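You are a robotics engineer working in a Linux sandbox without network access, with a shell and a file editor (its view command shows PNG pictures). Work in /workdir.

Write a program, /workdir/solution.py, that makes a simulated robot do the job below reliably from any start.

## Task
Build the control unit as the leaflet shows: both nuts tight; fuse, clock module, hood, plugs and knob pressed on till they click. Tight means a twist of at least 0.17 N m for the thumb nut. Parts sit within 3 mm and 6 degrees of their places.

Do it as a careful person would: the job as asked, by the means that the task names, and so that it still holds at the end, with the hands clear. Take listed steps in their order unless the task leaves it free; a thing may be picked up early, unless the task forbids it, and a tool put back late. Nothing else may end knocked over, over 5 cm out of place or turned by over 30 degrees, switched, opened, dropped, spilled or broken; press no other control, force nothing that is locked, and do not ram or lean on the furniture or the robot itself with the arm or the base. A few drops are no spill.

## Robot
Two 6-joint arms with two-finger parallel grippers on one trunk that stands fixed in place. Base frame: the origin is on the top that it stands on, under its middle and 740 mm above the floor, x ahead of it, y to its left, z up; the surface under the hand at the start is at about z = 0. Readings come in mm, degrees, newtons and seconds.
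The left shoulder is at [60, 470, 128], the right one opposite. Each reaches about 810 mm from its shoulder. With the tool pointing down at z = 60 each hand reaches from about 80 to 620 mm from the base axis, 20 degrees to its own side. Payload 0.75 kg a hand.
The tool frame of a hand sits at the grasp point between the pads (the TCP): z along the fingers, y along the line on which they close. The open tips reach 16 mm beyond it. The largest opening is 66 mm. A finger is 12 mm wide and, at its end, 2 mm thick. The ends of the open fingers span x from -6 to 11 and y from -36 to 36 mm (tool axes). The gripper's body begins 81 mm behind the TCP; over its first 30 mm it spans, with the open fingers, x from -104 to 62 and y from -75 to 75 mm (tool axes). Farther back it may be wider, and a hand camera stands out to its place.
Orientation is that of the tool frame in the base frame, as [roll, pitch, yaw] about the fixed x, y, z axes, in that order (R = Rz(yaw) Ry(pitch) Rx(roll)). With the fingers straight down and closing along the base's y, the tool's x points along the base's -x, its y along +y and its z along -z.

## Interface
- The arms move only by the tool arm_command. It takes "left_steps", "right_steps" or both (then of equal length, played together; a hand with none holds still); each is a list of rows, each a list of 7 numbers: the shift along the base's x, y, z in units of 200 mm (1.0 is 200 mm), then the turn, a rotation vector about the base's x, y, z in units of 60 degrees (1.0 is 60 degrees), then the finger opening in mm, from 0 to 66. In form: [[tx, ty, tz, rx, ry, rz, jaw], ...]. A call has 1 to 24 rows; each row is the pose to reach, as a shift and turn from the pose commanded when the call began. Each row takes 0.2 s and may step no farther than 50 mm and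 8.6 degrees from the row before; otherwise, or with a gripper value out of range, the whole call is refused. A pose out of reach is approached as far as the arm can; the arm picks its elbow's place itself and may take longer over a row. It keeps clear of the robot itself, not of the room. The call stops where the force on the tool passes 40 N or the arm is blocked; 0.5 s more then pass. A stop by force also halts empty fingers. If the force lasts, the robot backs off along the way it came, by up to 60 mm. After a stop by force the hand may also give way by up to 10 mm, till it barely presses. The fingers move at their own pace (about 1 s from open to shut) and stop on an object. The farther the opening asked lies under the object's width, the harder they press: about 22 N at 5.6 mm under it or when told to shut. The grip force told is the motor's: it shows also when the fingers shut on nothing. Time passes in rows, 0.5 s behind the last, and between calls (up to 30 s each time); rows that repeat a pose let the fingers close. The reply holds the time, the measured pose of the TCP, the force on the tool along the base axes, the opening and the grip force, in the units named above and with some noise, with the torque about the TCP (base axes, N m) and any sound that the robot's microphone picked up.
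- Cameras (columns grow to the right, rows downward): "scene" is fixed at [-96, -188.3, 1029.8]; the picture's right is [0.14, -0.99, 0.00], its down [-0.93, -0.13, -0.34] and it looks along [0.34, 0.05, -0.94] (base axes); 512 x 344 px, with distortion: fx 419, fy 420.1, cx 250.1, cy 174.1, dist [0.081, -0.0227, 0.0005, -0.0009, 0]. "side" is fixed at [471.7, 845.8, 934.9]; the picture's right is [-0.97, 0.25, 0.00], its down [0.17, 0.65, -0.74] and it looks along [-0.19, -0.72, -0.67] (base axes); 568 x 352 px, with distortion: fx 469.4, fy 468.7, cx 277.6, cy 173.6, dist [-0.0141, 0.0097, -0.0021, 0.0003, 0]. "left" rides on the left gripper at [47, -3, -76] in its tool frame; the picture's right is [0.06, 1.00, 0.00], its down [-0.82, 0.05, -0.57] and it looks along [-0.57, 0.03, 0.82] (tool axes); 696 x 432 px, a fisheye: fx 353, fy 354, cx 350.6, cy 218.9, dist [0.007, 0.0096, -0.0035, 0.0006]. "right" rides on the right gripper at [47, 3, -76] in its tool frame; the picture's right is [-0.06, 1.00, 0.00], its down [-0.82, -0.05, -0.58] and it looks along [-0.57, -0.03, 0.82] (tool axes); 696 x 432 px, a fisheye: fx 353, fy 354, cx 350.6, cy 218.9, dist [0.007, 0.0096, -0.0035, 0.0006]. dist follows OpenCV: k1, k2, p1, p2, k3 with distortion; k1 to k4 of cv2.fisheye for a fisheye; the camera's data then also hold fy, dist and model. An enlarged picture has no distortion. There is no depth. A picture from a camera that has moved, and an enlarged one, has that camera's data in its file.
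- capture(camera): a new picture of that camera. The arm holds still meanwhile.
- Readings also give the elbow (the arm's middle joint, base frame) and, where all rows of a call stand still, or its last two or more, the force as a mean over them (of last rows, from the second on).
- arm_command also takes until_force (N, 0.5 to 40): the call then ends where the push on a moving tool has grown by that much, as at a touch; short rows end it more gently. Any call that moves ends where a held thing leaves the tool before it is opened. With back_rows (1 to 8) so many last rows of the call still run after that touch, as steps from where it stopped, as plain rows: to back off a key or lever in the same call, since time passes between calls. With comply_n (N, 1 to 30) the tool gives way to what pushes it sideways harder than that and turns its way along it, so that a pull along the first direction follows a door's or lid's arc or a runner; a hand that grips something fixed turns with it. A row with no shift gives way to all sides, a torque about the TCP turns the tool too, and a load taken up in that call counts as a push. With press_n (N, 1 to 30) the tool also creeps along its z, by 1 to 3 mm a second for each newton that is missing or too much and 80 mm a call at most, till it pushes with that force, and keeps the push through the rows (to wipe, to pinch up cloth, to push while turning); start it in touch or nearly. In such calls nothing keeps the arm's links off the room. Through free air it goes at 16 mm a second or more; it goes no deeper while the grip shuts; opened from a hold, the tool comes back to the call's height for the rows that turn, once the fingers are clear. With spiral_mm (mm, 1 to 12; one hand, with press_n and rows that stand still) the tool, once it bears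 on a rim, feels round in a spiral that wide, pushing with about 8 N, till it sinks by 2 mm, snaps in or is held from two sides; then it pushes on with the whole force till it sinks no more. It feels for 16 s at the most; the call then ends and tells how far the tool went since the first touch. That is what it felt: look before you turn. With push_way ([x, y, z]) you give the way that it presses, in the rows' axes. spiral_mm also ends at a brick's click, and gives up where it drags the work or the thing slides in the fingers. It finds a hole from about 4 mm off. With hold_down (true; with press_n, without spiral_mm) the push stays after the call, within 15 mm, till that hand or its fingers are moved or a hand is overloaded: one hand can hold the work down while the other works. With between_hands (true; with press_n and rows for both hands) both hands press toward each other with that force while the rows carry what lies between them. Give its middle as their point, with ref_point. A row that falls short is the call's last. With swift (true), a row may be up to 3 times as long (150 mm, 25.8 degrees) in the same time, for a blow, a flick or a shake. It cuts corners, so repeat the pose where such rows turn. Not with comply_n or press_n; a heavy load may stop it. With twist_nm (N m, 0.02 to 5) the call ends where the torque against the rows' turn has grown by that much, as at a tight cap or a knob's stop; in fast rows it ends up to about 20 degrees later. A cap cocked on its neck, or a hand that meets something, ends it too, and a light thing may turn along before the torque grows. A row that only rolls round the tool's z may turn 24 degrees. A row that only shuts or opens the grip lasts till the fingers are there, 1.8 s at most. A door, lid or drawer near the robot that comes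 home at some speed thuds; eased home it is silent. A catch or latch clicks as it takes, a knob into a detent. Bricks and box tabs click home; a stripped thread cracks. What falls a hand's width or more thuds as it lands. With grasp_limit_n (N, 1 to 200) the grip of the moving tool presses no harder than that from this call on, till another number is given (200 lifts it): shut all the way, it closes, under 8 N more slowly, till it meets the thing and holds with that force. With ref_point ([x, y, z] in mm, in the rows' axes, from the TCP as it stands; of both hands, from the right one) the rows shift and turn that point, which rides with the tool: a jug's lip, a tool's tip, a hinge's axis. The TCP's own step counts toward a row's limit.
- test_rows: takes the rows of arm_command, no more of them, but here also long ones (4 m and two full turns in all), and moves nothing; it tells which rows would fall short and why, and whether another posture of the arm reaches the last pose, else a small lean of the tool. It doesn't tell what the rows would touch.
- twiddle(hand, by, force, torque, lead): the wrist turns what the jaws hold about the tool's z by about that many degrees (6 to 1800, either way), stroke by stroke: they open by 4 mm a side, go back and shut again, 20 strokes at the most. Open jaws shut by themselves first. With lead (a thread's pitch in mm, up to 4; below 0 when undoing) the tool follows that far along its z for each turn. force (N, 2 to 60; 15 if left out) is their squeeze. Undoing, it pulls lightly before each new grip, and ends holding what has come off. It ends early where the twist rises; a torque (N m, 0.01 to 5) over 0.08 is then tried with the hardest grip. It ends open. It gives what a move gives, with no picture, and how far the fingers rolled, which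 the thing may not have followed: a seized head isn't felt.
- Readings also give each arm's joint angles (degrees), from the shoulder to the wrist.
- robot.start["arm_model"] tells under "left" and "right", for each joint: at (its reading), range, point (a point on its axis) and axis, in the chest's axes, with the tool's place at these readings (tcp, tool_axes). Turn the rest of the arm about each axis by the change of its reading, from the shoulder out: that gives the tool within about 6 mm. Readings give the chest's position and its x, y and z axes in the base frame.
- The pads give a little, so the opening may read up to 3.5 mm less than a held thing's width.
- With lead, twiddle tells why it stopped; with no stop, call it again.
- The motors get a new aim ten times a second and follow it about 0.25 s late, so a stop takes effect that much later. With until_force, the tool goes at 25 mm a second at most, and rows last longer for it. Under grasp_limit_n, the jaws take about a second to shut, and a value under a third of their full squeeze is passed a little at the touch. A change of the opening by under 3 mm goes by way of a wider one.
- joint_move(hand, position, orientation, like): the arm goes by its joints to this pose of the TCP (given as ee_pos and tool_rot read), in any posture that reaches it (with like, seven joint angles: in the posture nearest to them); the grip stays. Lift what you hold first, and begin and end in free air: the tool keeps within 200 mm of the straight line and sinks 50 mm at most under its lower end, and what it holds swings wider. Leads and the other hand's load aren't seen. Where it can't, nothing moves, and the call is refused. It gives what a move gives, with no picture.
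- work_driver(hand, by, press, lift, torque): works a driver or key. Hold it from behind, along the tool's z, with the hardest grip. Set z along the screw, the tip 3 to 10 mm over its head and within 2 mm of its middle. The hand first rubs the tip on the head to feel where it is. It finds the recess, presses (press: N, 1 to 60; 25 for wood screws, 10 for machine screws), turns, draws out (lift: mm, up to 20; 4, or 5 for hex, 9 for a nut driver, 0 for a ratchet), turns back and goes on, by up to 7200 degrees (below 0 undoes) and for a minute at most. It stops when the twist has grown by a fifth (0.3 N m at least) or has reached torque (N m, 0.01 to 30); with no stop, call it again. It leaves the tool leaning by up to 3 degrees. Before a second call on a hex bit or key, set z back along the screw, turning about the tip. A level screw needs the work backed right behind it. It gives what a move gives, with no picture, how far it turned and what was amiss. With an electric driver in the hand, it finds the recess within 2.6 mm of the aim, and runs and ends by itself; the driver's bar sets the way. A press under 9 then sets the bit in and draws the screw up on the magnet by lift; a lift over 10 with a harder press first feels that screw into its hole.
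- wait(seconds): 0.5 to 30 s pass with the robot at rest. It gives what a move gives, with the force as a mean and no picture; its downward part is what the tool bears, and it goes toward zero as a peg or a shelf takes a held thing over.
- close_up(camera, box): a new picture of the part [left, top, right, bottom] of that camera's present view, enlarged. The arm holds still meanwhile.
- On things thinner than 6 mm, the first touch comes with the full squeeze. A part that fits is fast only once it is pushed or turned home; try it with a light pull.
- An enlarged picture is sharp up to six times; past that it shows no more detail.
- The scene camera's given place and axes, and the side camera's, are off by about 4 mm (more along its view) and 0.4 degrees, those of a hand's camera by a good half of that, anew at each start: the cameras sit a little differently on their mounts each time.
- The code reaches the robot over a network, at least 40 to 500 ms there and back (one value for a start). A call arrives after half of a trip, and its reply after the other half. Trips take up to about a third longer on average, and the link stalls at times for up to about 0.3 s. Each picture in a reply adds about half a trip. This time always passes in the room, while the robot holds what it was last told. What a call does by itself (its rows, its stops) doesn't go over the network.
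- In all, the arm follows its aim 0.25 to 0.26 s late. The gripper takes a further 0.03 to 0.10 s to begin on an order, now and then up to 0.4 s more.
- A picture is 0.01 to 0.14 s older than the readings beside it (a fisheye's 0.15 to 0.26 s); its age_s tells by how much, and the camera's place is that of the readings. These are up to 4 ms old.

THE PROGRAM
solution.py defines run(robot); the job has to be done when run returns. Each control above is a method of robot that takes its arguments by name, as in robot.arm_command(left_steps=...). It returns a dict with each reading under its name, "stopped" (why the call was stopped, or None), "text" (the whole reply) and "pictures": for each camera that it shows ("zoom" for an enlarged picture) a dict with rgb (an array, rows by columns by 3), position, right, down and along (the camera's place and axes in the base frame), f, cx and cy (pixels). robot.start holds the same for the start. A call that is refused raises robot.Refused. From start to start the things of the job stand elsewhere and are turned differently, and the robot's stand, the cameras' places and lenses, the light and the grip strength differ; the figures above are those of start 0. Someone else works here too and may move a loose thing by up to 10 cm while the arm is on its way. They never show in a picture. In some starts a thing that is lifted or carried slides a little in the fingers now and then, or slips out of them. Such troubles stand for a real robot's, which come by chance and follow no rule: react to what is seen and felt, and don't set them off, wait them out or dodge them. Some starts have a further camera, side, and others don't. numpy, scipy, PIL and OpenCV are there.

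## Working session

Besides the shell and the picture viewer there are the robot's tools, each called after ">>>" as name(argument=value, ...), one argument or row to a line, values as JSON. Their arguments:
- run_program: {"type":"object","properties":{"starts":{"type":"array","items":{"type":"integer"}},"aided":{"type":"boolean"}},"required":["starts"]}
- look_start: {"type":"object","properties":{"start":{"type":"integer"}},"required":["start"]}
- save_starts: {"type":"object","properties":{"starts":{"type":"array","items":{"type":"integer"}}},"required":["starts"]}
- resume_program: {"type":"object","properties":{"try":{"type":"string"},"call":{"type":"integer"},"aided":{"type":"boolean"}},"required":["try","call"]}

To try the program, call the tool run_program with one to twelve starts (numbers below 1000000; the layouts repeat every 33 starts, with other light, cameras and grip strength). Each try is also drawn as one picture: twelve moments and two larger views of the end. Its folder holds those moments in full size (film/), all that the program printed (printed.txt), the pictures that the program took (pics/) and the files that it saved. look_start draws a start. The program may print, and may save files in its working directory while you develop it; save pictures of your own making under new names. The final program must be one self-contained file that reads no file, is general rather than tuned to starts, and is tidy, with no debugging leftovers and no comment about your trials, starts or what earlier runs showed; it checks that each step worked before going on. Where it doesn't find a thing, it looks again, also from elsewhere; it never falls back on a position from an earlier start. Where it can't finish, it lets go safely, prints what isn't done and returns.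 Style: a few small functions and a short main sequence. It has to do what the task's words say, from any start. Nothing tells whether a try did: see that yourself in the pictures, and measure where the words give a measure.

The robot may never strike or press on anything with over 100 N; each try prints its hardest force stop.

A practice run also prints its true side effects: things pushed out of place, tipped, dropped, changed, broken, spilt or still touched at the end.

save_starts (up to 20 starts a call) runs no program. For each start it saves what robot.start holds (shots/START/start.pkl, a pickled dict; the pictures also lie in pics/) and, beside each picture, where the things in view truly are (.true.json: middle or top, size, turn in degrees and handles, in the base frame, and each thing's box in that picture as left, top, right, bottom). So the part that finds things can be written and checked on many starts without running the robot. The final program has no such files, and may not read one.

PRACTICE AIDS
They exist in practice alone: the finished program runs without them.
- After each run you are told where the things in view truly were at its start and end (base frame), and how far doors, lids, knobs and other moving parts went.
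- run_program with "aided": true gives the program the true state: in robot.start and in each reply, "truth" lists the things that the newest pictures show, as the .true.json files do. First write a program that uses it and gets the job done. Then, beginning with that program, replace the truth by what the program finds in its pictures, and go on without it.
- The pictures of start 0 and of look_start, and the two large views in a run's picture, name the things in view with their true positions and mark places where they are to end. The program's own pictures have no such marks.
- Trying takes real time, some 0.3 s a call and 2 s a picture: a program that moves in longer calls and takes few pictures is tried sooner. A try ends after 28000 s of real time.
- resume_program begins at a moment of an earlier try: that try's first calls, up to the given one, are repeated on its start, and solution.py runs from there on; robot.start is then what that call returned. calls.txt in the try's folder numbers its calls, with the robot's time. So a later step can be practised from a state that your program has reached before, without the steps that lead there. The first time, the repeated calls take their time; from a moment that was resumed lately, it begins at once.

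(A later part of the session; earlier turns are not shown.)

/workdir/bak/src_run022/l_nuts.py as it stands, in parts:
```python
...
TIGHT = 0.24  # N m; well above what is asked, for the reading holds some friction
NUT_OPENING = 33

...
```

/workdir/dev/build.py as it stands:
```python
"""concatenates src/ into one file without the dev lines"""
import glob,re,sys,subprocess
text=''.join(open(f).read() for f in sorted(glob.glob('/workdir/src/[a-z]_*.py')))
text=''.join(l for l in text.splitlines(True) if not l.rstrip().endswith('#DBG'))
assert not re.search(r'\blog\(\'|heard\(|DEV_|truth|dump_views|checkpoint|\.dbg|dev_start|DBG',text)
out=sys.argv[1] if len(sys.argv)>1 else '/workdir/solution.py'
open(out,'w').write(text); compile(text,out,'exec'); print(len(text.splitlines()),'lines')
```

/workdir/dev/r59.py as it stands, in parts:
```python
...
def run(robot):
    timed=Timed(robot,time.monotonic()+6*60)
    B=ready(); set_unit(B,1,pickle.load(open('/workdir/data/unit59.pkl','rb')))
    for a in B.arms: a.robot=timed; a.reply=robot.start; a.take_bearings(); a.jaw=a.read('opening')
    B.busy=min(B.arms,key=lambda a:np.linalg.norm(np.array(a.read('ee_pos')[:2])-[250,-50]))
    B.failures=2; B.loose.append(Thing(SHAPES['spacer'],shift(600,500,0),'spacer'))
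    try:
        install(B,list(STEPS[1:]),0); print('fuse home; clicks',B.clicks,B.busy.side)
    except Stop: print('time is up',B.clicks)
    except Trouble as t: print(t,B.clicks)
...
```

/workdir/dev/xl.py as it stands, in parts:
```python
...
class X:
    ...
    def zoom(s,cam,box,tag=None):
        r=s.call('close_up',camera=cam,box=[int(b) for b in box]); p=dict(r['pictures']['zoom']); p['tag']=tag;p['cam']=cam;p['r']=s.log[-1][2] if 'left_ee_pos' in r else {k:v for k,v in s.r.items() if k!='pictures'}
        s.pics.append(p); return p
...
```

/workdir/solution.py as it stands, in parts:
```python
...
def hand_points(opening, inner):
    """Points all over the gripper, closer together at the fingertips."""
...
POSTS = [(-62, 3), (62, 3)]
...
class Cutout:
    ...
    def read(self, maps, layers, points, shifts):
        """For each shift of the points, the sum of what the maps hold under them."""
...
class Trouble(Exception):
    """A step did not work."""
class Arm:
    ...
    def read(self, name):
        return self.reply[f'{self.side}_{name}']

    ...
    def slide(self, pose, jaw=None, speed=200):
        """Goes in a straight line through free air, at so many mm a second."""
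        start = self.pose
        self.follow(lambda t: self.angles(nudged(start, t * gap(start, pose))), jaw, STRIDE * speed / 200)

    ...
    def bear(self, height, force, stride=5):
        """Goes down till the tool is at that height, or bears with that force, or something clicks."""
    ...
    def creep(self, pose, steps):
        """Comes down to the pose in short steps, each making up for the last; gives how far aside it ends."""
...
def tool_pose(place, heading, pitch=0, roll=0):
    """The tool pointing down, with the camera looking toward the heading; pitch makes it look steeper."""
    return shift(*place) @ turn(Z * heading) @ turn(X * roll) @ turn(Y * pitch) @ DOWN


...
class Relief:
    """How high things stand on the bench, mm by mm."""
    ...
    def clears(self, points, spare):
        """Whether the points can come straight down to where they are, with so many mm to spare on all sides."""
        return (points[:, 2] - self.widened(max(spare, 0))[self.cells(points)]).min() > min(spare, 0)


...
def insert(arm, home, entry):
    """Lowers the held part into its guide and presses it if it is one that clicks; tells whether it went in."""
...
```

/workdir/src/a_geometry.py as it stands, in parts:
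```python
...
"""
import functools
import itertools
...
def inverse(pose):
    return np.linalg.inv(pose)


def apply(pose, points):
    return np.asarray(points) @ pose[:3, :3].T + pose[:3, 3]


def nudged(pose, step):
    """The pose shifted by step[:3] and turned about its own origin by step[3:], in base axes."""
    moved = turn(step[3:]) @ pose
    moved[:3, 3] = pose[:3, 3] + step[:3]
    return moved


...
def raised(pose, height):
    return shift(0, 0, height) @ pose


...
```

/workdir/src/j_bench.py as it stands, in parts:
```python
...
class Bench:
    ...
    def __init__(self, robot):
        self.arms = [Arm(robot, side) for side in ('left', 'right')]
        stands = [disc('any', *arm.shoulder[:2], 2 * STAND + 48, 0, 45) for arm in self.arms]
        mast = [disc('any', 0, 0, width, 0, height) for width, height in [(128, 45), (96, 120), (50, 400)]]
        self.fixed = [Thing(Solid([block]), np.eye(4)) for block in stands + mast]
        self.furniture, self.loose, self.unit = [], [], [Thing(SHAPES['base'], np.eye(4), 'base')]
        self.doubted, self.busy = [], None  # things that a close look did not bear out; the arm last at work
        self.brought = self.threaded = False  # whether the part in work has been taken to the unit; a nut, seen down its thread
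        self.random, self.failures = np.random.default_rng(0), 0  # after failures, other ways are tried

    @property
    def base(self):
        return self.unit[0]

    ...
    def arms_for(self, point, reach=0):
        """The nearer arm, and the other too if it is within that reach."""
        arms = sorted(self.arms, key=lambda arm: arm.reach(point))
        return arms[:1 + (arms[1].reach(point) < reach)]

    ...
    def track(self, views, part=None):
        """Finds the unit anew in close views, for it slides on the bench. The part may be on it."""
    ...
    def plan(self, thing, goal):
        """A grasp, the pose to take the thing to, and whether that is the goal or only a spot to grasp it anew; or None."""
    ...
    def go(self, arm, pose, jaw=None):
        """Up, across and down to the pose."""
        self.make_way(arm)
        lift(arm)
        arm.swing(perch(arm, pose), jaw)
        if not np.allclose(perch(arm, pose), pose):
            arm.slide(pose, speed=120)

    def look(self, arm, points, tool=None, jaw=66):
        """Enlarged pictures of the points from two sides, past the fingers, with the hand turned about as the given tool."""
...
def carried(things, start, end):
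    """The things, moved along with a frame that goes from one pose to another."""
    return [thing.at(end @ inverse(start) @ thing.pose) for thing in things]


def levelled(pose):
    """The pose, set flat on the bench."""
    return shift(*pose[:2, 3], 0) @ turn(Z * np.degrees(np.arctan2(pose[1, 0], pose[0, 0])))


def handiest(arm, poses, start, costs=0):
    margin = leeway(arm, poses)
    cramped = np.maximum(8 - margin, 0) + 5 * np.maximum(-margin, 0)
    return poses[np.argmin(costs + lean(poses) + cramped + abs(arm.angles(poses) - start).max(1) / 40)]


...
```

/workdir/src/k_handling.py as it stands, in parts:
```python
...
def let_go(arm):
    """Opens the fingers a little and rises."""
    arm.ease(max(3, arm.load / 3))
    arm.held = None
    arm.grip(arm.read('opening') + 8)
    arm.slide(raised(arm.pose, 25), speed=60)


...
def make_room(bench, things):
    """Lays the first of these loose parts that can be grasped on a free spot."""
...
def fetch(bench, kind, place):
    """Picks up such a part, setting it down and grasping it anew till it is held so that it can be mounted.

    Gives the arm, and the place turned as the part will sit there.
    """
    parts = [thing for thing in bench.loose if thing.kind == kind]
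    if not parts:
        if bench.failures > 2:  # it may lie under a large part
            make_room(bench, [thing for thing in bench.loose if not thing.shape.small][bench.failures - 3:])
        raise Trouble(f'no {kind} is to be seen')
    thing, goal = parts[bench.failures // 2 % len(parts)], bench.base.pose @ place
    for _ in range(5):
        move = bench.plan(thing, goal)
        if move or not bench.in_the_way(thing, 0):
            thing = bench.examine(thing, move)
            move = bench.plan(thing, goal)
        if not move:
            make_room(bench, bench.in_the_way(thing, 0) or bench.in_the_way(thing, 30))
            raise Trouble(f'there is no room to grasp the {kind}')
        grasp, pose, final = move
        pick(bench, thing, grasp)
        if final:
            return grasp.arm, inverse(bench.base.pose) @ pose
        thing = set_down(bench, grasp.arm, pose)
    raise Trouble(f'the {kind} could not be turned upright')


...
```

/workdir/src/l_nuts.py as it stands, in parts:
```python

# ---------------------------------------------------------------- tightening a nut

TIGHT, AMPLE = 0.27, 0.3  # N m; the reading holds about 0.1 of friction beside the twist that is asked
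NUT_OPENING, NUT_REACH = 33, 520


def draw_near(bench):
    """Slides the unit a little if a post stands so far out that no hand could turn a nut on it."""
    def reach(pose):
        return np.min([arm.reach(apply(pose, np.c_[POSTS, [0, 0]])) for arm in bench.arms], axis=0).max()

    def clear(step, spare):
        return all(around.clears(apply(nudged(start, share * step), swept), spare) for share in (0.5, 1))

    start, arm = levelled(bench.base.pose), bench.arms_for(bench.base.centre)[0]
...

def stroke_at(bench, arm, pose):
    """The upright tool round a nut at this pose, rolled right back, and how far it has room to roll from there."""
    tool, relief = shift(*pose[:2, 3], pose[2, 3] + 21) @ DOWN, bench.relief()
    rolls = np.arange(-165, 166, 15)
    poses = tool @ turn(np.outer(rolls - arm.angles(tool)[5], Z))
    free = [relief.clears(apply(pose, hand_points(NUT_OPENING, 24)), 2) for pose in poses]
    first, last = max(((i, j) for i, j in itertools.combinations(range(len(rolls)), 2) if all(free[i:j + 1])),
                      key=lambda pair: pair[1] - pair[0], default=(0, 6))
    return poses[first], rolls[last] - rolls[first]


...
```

```bash
cd /workdir && cp bak/src_final/*.py src/ && python3 - <<'E'
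import re
def sub(f,a,b):
    t=open(f).read(); assert t.count(a)==1,(f,a); open(f,'w').write(t.replace(a,b))
f='src/l_nuts.py'; t=open(f).read()
i,j=t.index('def draw_near(bench):'),t.index('def stroke_at(')
print(t[i:j])
new='''def slide_unit(bench, steps):
    """Grips the base and moves it by the first of these steps that there is room for; tells whether there was one."""
    def clear(step, spare):
        return all(around.clears(apply(nudged(start, share * step), swept), spare) for share in (0.5, 1))

    start, arm = levelled(bench.base.pose), bench.arms_for(bench.base.centre)[0]
    relief, around = bench.relief(), Relief(bench.fixed + bench.furniture + bench.loose)
    grips = [tool_pose((x, 0, 17), heading) for x in (0, -35, 35, -70, 70) for heading in (0, 180)]
    grips = np.array([grip for grip in grips if relief.clears(apply(start @ grip, hand_points(66, 66)), 2)])
    if not len(grips):
        return False
    grip = inverse(start) @ handiest(arm, start @ grips, arm.wanted, abs(grips[:, 0, 3]) / 15)
    swept = np.vstack([apply(grip, hand_points(66, 66)), bench.base.shape.edges.points + Z])
    step = next((step for spare, count in [(20, 30), (4, None)] for step in steps[:count] if clear(step, spare)), None)
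    if step is None:
        return False
    bench.track(bench.look(arm, bench.base.corners, start @ grip))
    tool, goal = bench.base.pose @ grip, nudged(bench.base.pose, step)
    bench.go(arm, raised(tool, 25))
    arm.creep(tool, 3)
    arm.grip(0)
    if arm.read('opening') < 52:
        raise Trouble('the fingers missed the base')
    arm.slide(raised(goal @ grip, 3), speed=20)
    arm.bear(tool[2, 3] - 1, 5, 3)
    let_go(arm)
    bench.unit = carried(bench.unit, bench.base.pose, goal)
    bench.turned += step[5]
    return True


def draw_near(bench):
    """Slides the unit a little if a post stands so far out that no hand could turn a nut on it."""
    def reach(pose):
        return np.min([arm.reach(apply(pose, np.c_[POSTS, [0, 0]])) for arm in bench.arms], axis=0).max()

    start = levelled(bench.base.pose)
    if reach(start) < NUT_REACH:
        return
    steps = [np.array([x, y, 0, 0, 0, spin]) for x, y in itertools.product(range(-40, 41, 8), repeat=2)
             for spin in range(-20, 21, 10) if np.hypot(x, y) < 43]
    steps = sorted([step for step in steps if reach(nudged(start, step)) < reach(start) - 8],
                   key=lambda step: max(reach(nudged(start, step)), NUT_REACH - 8) + np.linalg.norm(step[:2]) / 5 + abs(step[5]) / 2)
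    slide_unit(bench, steps)


def swivel(bench, thing, place):
    """Turns the unit a little if that lets a wrist bring the thing to its place; tells whether it did."""
    def helps(step):
        imagined = copy.copy(bench)
        imagined.unit = carried(bench.unit, bench.base.pose, nudged(bench.base.pose, step))
        return imagined.plan(thing, imagined.base.pose @ place)

    steps = [np.array([0, 0, 0, 0, 0, spin]) for spin in (-22, 22, -12, 12) if abs(bench.turned + spin) < 25]
    return slide_unit(bench, [step for step in steps if helps(step)])


'''
open(f,'w').write(t[:i]+t[j:])
sub(f,"NUT_OPENING, NUT_REACH = 33, 520","NUT_OPENING = 33")
sub(f,"# ---------------------------------------------------------------- tightening a nut","# ---------------------------------------------------------------- moving the unit\n\nNUT_REACH = 520\n\n\n"+new+"# ---------------------------------------------------------------- tightening a nut")
sub('src/a_geometry.py','import functools','import copy\nimport functools')
sub('src/j_bench.py',"  # after failures, other ways are tried\n","  # after failures, other ways are tried\n        self.turned = 0  # by how many degrees the hands have turned the unit\n")
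f='src/k_handling.py'
sub(f,"""    thing, goal = parts[bench.failures // 2 % len(parts)], bench.base.pose @ place
    for _ in range(5):
""","""    thing = parts[bench.failures // 2 % len(parts)]
    for _ in range(5):
        goal = bench.base.pose @ place
""")
sub(f,"""        if not move:
            make_room(""","""        if not move:
            if kind == 'fuse' and swivel(bench, thing, place):
                continue
            make_room(""")
E
python3 dev/build.py /tmp/new.py && python3 -m pyflakes /tmp/new.py; diff bak/solution_final.py /tmp/new.py | head -40
sed -i 's/B.failures=2; B.loose.append(.*/B.failures=1; B.turned=10/; s/monotonic()+6\*60/monotonic()+7*60/' dev/r59.py; grep -n "failures\|monotonic" dev/r59.py; grep -n "track\|bench.unit =" src/k_handling.py; sed '/^if __name__/,$d' dev/r59.py > solution.py
```

```text
def draw_near(bench):
    """Slides the unit a little if a post stands so far out that no hand could turn a nut on it."""
    def reach(pose):
        return np.min([arm.reach(apply(pose, np.c_[POSTS, [0, 0]])) for arm in bench.arms], axis=0).max()

    def clear(step, spare):
        return all(around.clears(apply(nudged(start, share * step), swept), spare) for share in (0.5, 1))

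    start, arm = levelled(bench.base.pose), bench.arms_for(bench.base.centre)[0]
    if reach(start) < NUT_REACH:
        return
    relief, around = bench.relief(), Relief(bench.fixed + bench.furniture + bench.loose)
    grips = [tool_pose((x, 0, 17), heading) for x in (0, -35, 35, -70, 70) for heading in (0, 180)]
    grips = np.array([grip for grip in grips if relief.clears(apply(start @ grip, hand_points(66, 66)), 2)])
    if not len(grips):
        return
    grip = inverse(start) @ handiest(arm, start @ grips, arm.wanted, abs(grips[:, 0, 3]) / 15)
    swept = np.vstack([apply(grip, hand_points(66, 66)), bench.base.shape.edges.points + Z])
    steps = [np.array([x, y, 0, 0, 0, spin]) for x, y in itertools.product(range(-40, 41, 8), repeat=2)
             for spin in range(-20, 21, 10) if np.hypot(x, y) < 43]
    steps = sorted([step for step in steps if reach(nudged(start, step)) < reach(start) - 8],
                   key=lambda step: max(reach(nudged(start, step)), NUT_REACH - 8) + np.linalg.norm(step[:2]) / 5 + abs(step[5]) / 2)
    step = next((step for spare, count in [(20, 30), (4, None)] for step in steps[:count] if clear(step, spare)), None)
    log('draw near', reach(start), step, grip[:3, 3], reach(nudged(start, step)) if step is not None else 0)  #DBG
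    if step is None:
        return
    bench.track(bench.look(arm, bench.base.corners, start @ grip))
    tool, goal = bench.base.pose @ grip, nudged(bench.base.pose, step)
    bench.go(arm, raised(tool, 25))
    arm.creep(tool, 3)
    arm.grip(0)
    log('shut', gap(tool, arm.pose), arm.read('opening'))  #DBG
    if arm.read('opening') < 52:
        raise Trouble('the fingers missed the base')
    arm.slide(raised(goal @ grip, 3), speed=20)
    arm.bear(tool[2, 3] - 1, 5, 3)
    let_go(arm)
    bench.unit = carried(bench.unit, bench.base.pose, goal)



1971 lines
4a5
> import copy
1240a1242
>         self.turned = 0  # by how many degrees the hands have turned the unit
1609c1611
<     thing, goal = parts[bench.failures // 2 % len(parts)], bench.base.pose @ place
---
>     thing = parts[bench.failures // 2 % len(parts)]
1610a1613
>         goal = bench.base.pose @ place
1615a1619,1620
>             if kind == 'fuse' and swivel(bench, thing, place):
>                 continue
1765c1770
< # ---------------------------------------------------------------- tightening a nut
---
> # ---------------------------------------------------------------- moving the unit
1767,1768c1772
< TIGHT, AMPLE = 0.27, 0.3  # N m; the reading holds about 0.1 of friction beside the twist that is asked
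< NUT_OPENING, NUT_REACH = 33, 520
---
> NUT_REACH = 520
1771,1775c1775,1776
< def draw_near(bench):
<     """Slides the unit a little if a post stands so far out that no hand could turn a nut on it."""
<     def reach(pose):
<         return np.min([arm.reach(apply(pose, np.c_[POSTS, [0, 0]])) for arm in bench.arms], axis=0).max()
< 
---
> def slide_unit(bench, steps):
>     """Grips the base and moves it by the first of these steps that there is room for; tells whether there was one."""
1780,1781d1780
<     if reach(start) < NUT_REACH:
<         return
1786c1785
<         return
---
>         return False
1789,1792d1787
<     steps = [np.array([x, y, 0, 0, 0, spin]) for x, y in itertools.product(range(-40, 41, 8), repeat=2)
12:    timed=Timed(robot,time.monotonic()+7*60)
16:    B.failures=1; B.turned=10
26:    f,=[t for t in B.loose if t.kind=='fuse']; B.failures=2
197:    bench.track(views)
288:    bench.track(views, part)
python3.13: No module named pyflakes
```

>>> resume_program(
  try="047_start59",
  call=154,
)

```text
start 59: the program ran to its end; ended at 496 s after 132 calls; force stops 0; side effects: none; picture: runs/050_start59/film.png
truly, at the start (base frame, mm): control unit base middle [396.0, -72.0, 36.0], turned -63.0 degrees; supply board middle [338.0, -268.0, 22.0], turned -93.0 degrees; logic board middle [445.0, -346.0, 19.0], turned -89.0 degrees; display board middle [199.0, -255.0, 19.0], turned -20.0 degrees; spacer middle [266.0, 44.0, 11.0], turned -140.0 degrees; spacer middle [153.0, 193.0, 11.0], turned 139.0 degrees; spacer middle [444.0, 85.0, 11.0], turned 128.0 degrees; spacer middle [233.0, 234.0, 7.0], turned -1.0 degrees; thumb nut middle [479.0, 189.0, 7.0], turned -16.0 degrees; thumb nut middle [95.0,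 33.0, 7.0], turned 55.0 degrees; blade fuse middle [200.0, -33.0, 3.0], turned -164.0 degrees; clock module middle [271.0, -95.0, 9.0], turned 86.0 degrees; terminal plug middle [176.0, -73.0, 13.0], turned -102.0 degrees; terminal plug middle [533.0, 204.0, 13.0], turned 3.0 degrees; control knob middle [334.0, 74.0, 22.0], turned 42.0 degrees; control unit hood middle [270.0, -479.0, 38.0], turned 98.0 degrees
truly, at the end (base frame, mm): control unit base middle [381.0, -92.0, 36.0], turned -64.0 degrees; supply board middle [382.0, -92.0, 24.0], turned -64.0 degrees; logic board middle [445.0, -346.0, 19.0], turned -89.0 degrees; display board middle [199.0, -255.0, 19.0], turned -20.0 degrees; spacer middle [266.0, 44.0, 11.0], turned -140.0 degrees; spacer middle [153.0, 193.0, 11.0], turned 139.0 degrees; spacer middle [444.0, 85.0, 11.0], turned 128.0 degrees; spacer middle [233.0, 234.0, 7.0], turned -1.0 degrees; thumb nut middle [479.0, 189.0, 7.0], turned -16.0 degrees; thumb nut middle [95.0, 33.0, 7.0], turned 55.0 degrees; blade fuse middle [388.0, -97.0, 28.0], turned 116.0 degrees; clock module middle [271.0, -95.0, 9.0], turned 86.0 degrees; terminal plug middle [113.0, -27.0, 13.0], turned -59.0 degrees; terminal plug middle [533.0, 204.0, 13.0], turned 3.0 degrees; control knob middle [334.0, 74.0, 22.0], turned 42.0 degrees; control unit hood middle [270.0, -479.0, 38.0], turned 98.0 degrees
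fuse home; clicks 1 right
```

```bash
cd /workdir && cp bak/solution_final.py solution.py; cat $(ls -d runs/*_start59 | tail -1)/log.txt | grep -v "creep\|bear" | cut -c1-200 | tail -40
```

```text
   ** heard: thud
examine right [-0.2 -2.2 -0.8  3.6 -5.9  0.3] tilt 88.18 0.73 0.74 o 0.78 [-0.  -0.  -0.7] [p1]
track [ 1.4 -2.8 -1.   0.1 -0.  -0. ] -1.02 1 0.69 0.69 [p2]
examine right [ 0.   2.5 -0.4 -0.8  2.7 -0.6] tilt 90.07 0.81 0.81 o 0.84 [0.  0.  0.1] [p3]
hover [ 0.6 -0.   0.2  0.1  0.1  0.7] 0.82 tilt 35.00 [ 0.  15.7 18.2] [p4]
shut [-0.8 -1.4  0.9 -0.7  0.  -0.1] 17.60 18.70
in hand [-0.   0.7  0.3 -0.4  0.8 -0.3] 0.87 17.60 [p5]
track [ 3.4  3.7  1.  -0.1 -0.1 -0.3] -0.06 1 0.74 0.74 [p6]
guide [-0.  -0.   0.  -0.   0.   0.1] 0.74
 close in 1.16 [ 0.6 -0.5  0.6 -0.3 -0.7 -0.3]
 close in 1.07 [-0.9  0.8  0.2 -0.8  0.3 -0.8]
 close in 1.51 [-1.3  0.9  0.4 -0.7  0.1 -0.3]
 close in 2.04 [-1.6 -0.8 -1.3 -0.9 -0.  -0.6]
 close in 1.66 [-1.1  1.5  0.7 -0.8  0.1 -0.4]
in hand [0.2 0.1 0.4 0.1 2.  0.2] 0.78 17.60 [p7]
probe [ 2.7  4.2  5.7  1.  -2.2 -0.2] [5.7 5.7] [-2.3, -2.3, 13.4]
in hand [ 0.3 -0.  -0.3  0.2  1.5  0.2] 0.89 17.60 [p8]
track [ 0.8 -0.2  0.2  0.   0.1 -0. ] 0.13 1 0.65 0.65 [p9]
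guide [ 0.  -0.  -0.  -0.  -0.   0.1] 0.63
 close in 1.08 [-1.4  0.   0.8  0.  -1.1 -0.3]
 close in 1.93 [-1.6  1.4  2.4 -0.8  0.1 -0.1]
 close in 1.83 [-1.1 -0.9 -1.3 -0.7  0.1 -0.8]
 close in 1.07 [-0.9  0.2  1.3 -0.9  0.4 -0.6]
 close in 0.69 [-0.5  0.7  0.4 -0.7  0.2 -1. ]
in hand [-0.2  0.  -0.2  0.4 -3.2 -0.6] 0.72 17.60 [p10]
probe [ 0.6  1.9  2.9 -2.2  2.8  0.1] [3.  2.8] [1.6, -0.2, 5.6]
   ** heard: snap
home 1.20 [-2.5, -3.8, 16.4]
```

```bash
cd /workdir && python3 dev/build.py && cp solution.py bak/solution_last.py && cd /tmp && timeout 40 python3 - <<'E'
import sys,ast,builtins,dis,types
sys.path.insert(0,'/workdir'); import solution as s
def walk(c):
    yield c
    for k in c.co_consts:
        if isinstance(k,types.CodeType): yield from walk(k)
code=compile(open('/workdir/solution.py').read(),'s','exec')
print('undefined:',{i.argval for c in walk(code) for i in dis.get_instructions(c) if i.opname=='LOAD_GLOBAL' and not hasattr(s,i.argval) and not hasattr(builtins,i.argval)}, callable(s.run))
import cv2,numpy as np
ims=[cv2.resize(cv2.imread('/workdir/runs/047_start59/pics/%d_zoom.png'%i),(400,400)) for i in (141,151,153)]
cv2.imwrite('/tmp/m59.png',np.hstack(ims))
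E
grep -n "open(\|pickle\|truth\|DBG" /workdir/solution.py
```

```text
1971 lines
undefined: set() True
```

View /tmp/m59.png

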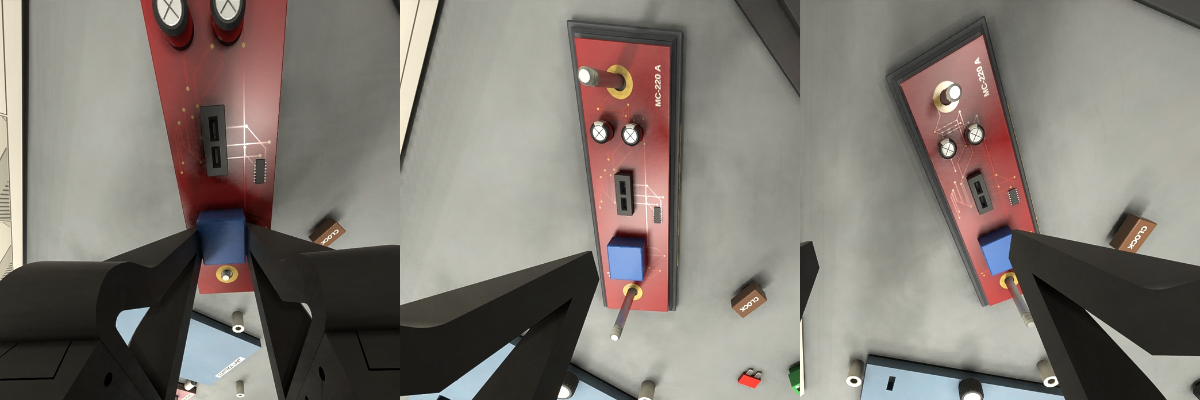

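```bash
cd /workdir/runs/050_start59 && head -5 log.txt; head -6 calls.txt; grep -c thud log.txt; ls pics | grep png | tr '\n' ' '; python3 - <<'E'
import cv2,glob,numpy as np
fs=sorted(glob.glob('pics/*zoom.png'))[:6]
ims=[cv2.resize(cv2.imread(f),(400,400)) for f in fs]
cv2.imwrite('/tmp/m59b.png',np.vstack([np.hstack(ims[:3]),np.hstack(ims[3:])]))
E
```

```text
   ** heard: thud
examine right [-0.2 -2.2 -0.8  3.6 -5.9  0.3] tilt 88.18 0.73 0.74 o 0.78 [-0.  -0.  -0.7] [p1]
track [ 1.4 -2.8 -1.   0.1 -0.  -0. ] -1.02 1 0.69 0.69 [p2]
  creep [  1.    1.5 -26.   -0.1  -0.1   0.1] [1.8 0.2]
  creep [  1.1   1.3 -16.    0.   -0.2   0. ] [1.7 0. ]
1 3.2 s arm_command
2 4.8 s arm_command
3 8.8 s arm_command
4 9.9 s wait
5 10.0 s capture
6 12.1 s arm_command
1
185_zoom.png 187_zoom.png 190_zoom.png 192_zoom.png 214_zoom.png 216_zoom.png 219_zoom.png 232_zoom.png 235_zoom.png 273_zoom.png 278_zoom.png 281_zoom.png 316_zoom.png 
```

View /tmp/m59b.png

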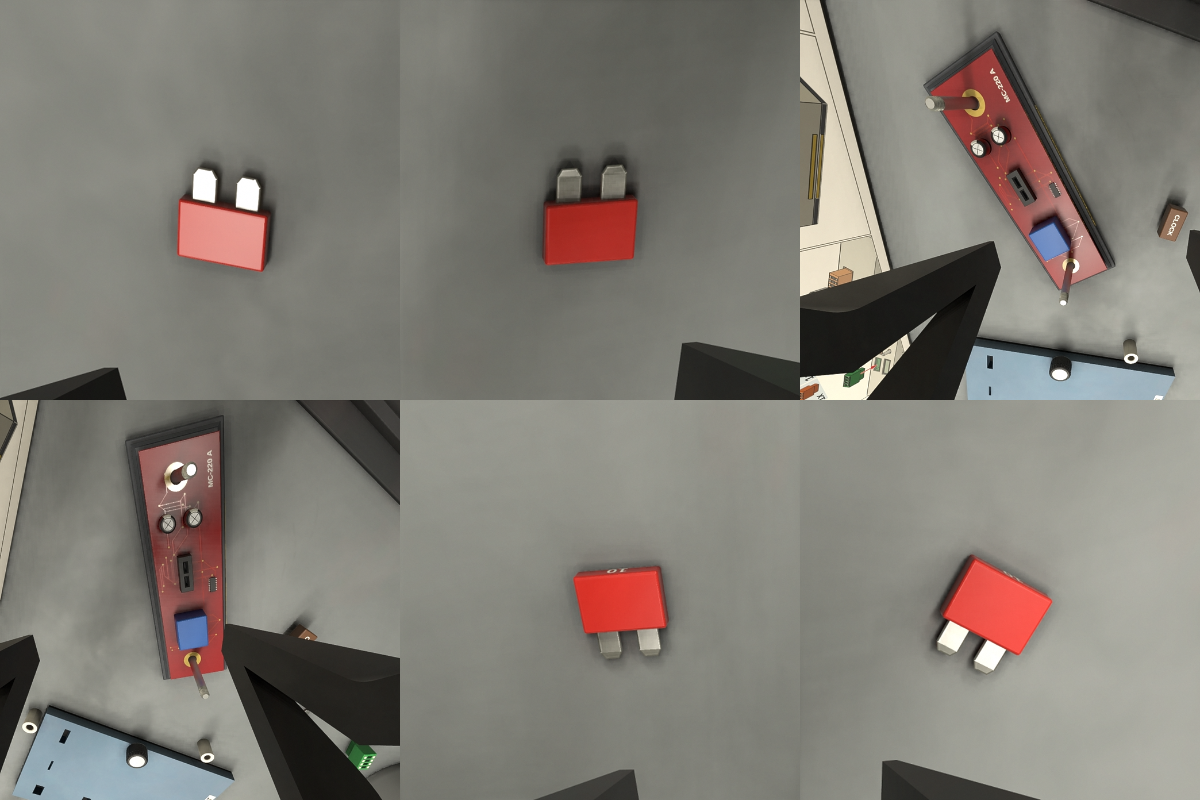

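View /workdir/runs/050_start59/film.png

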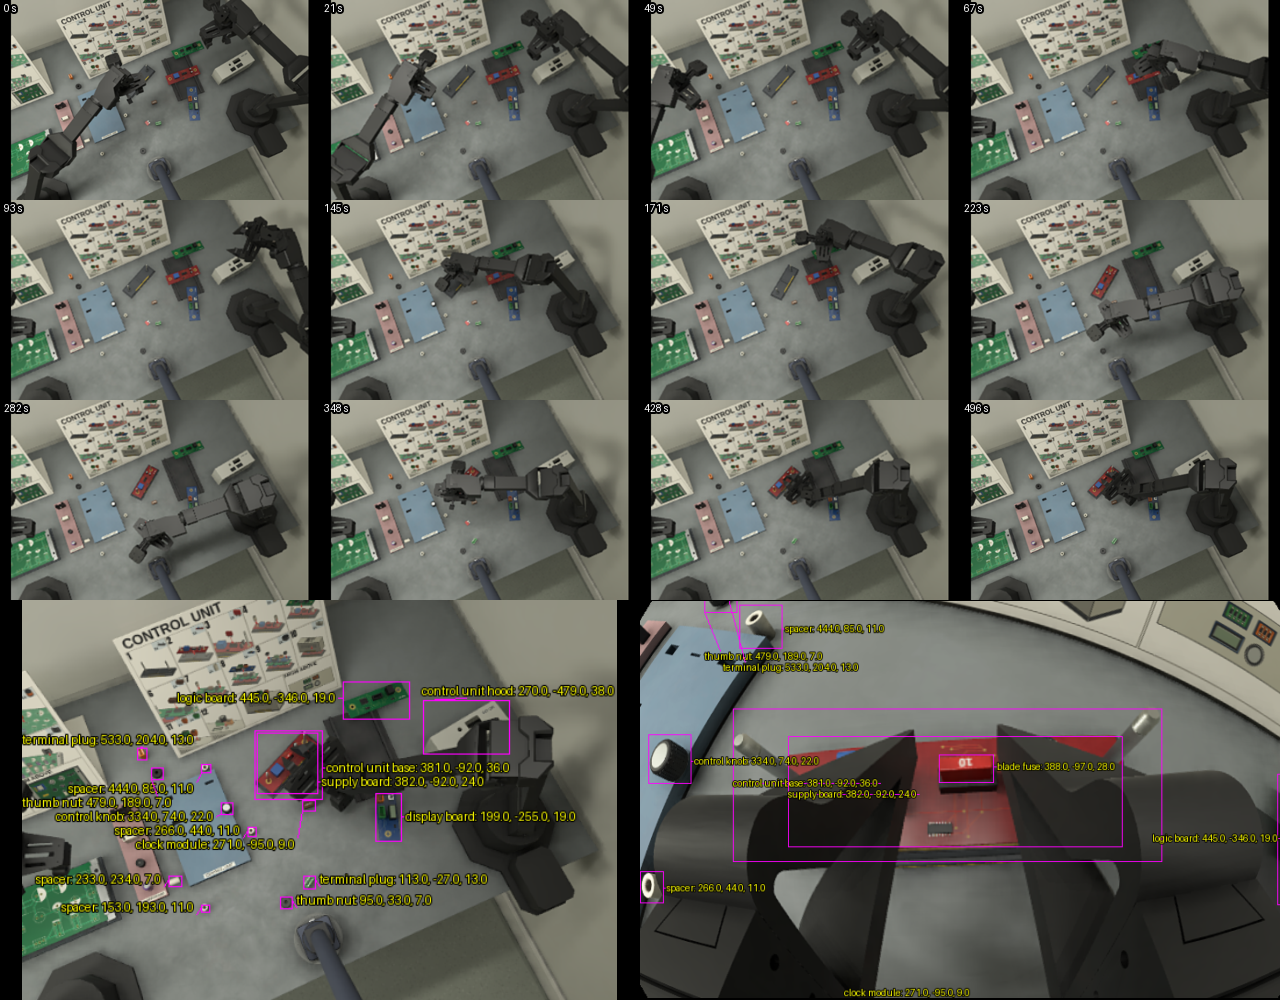

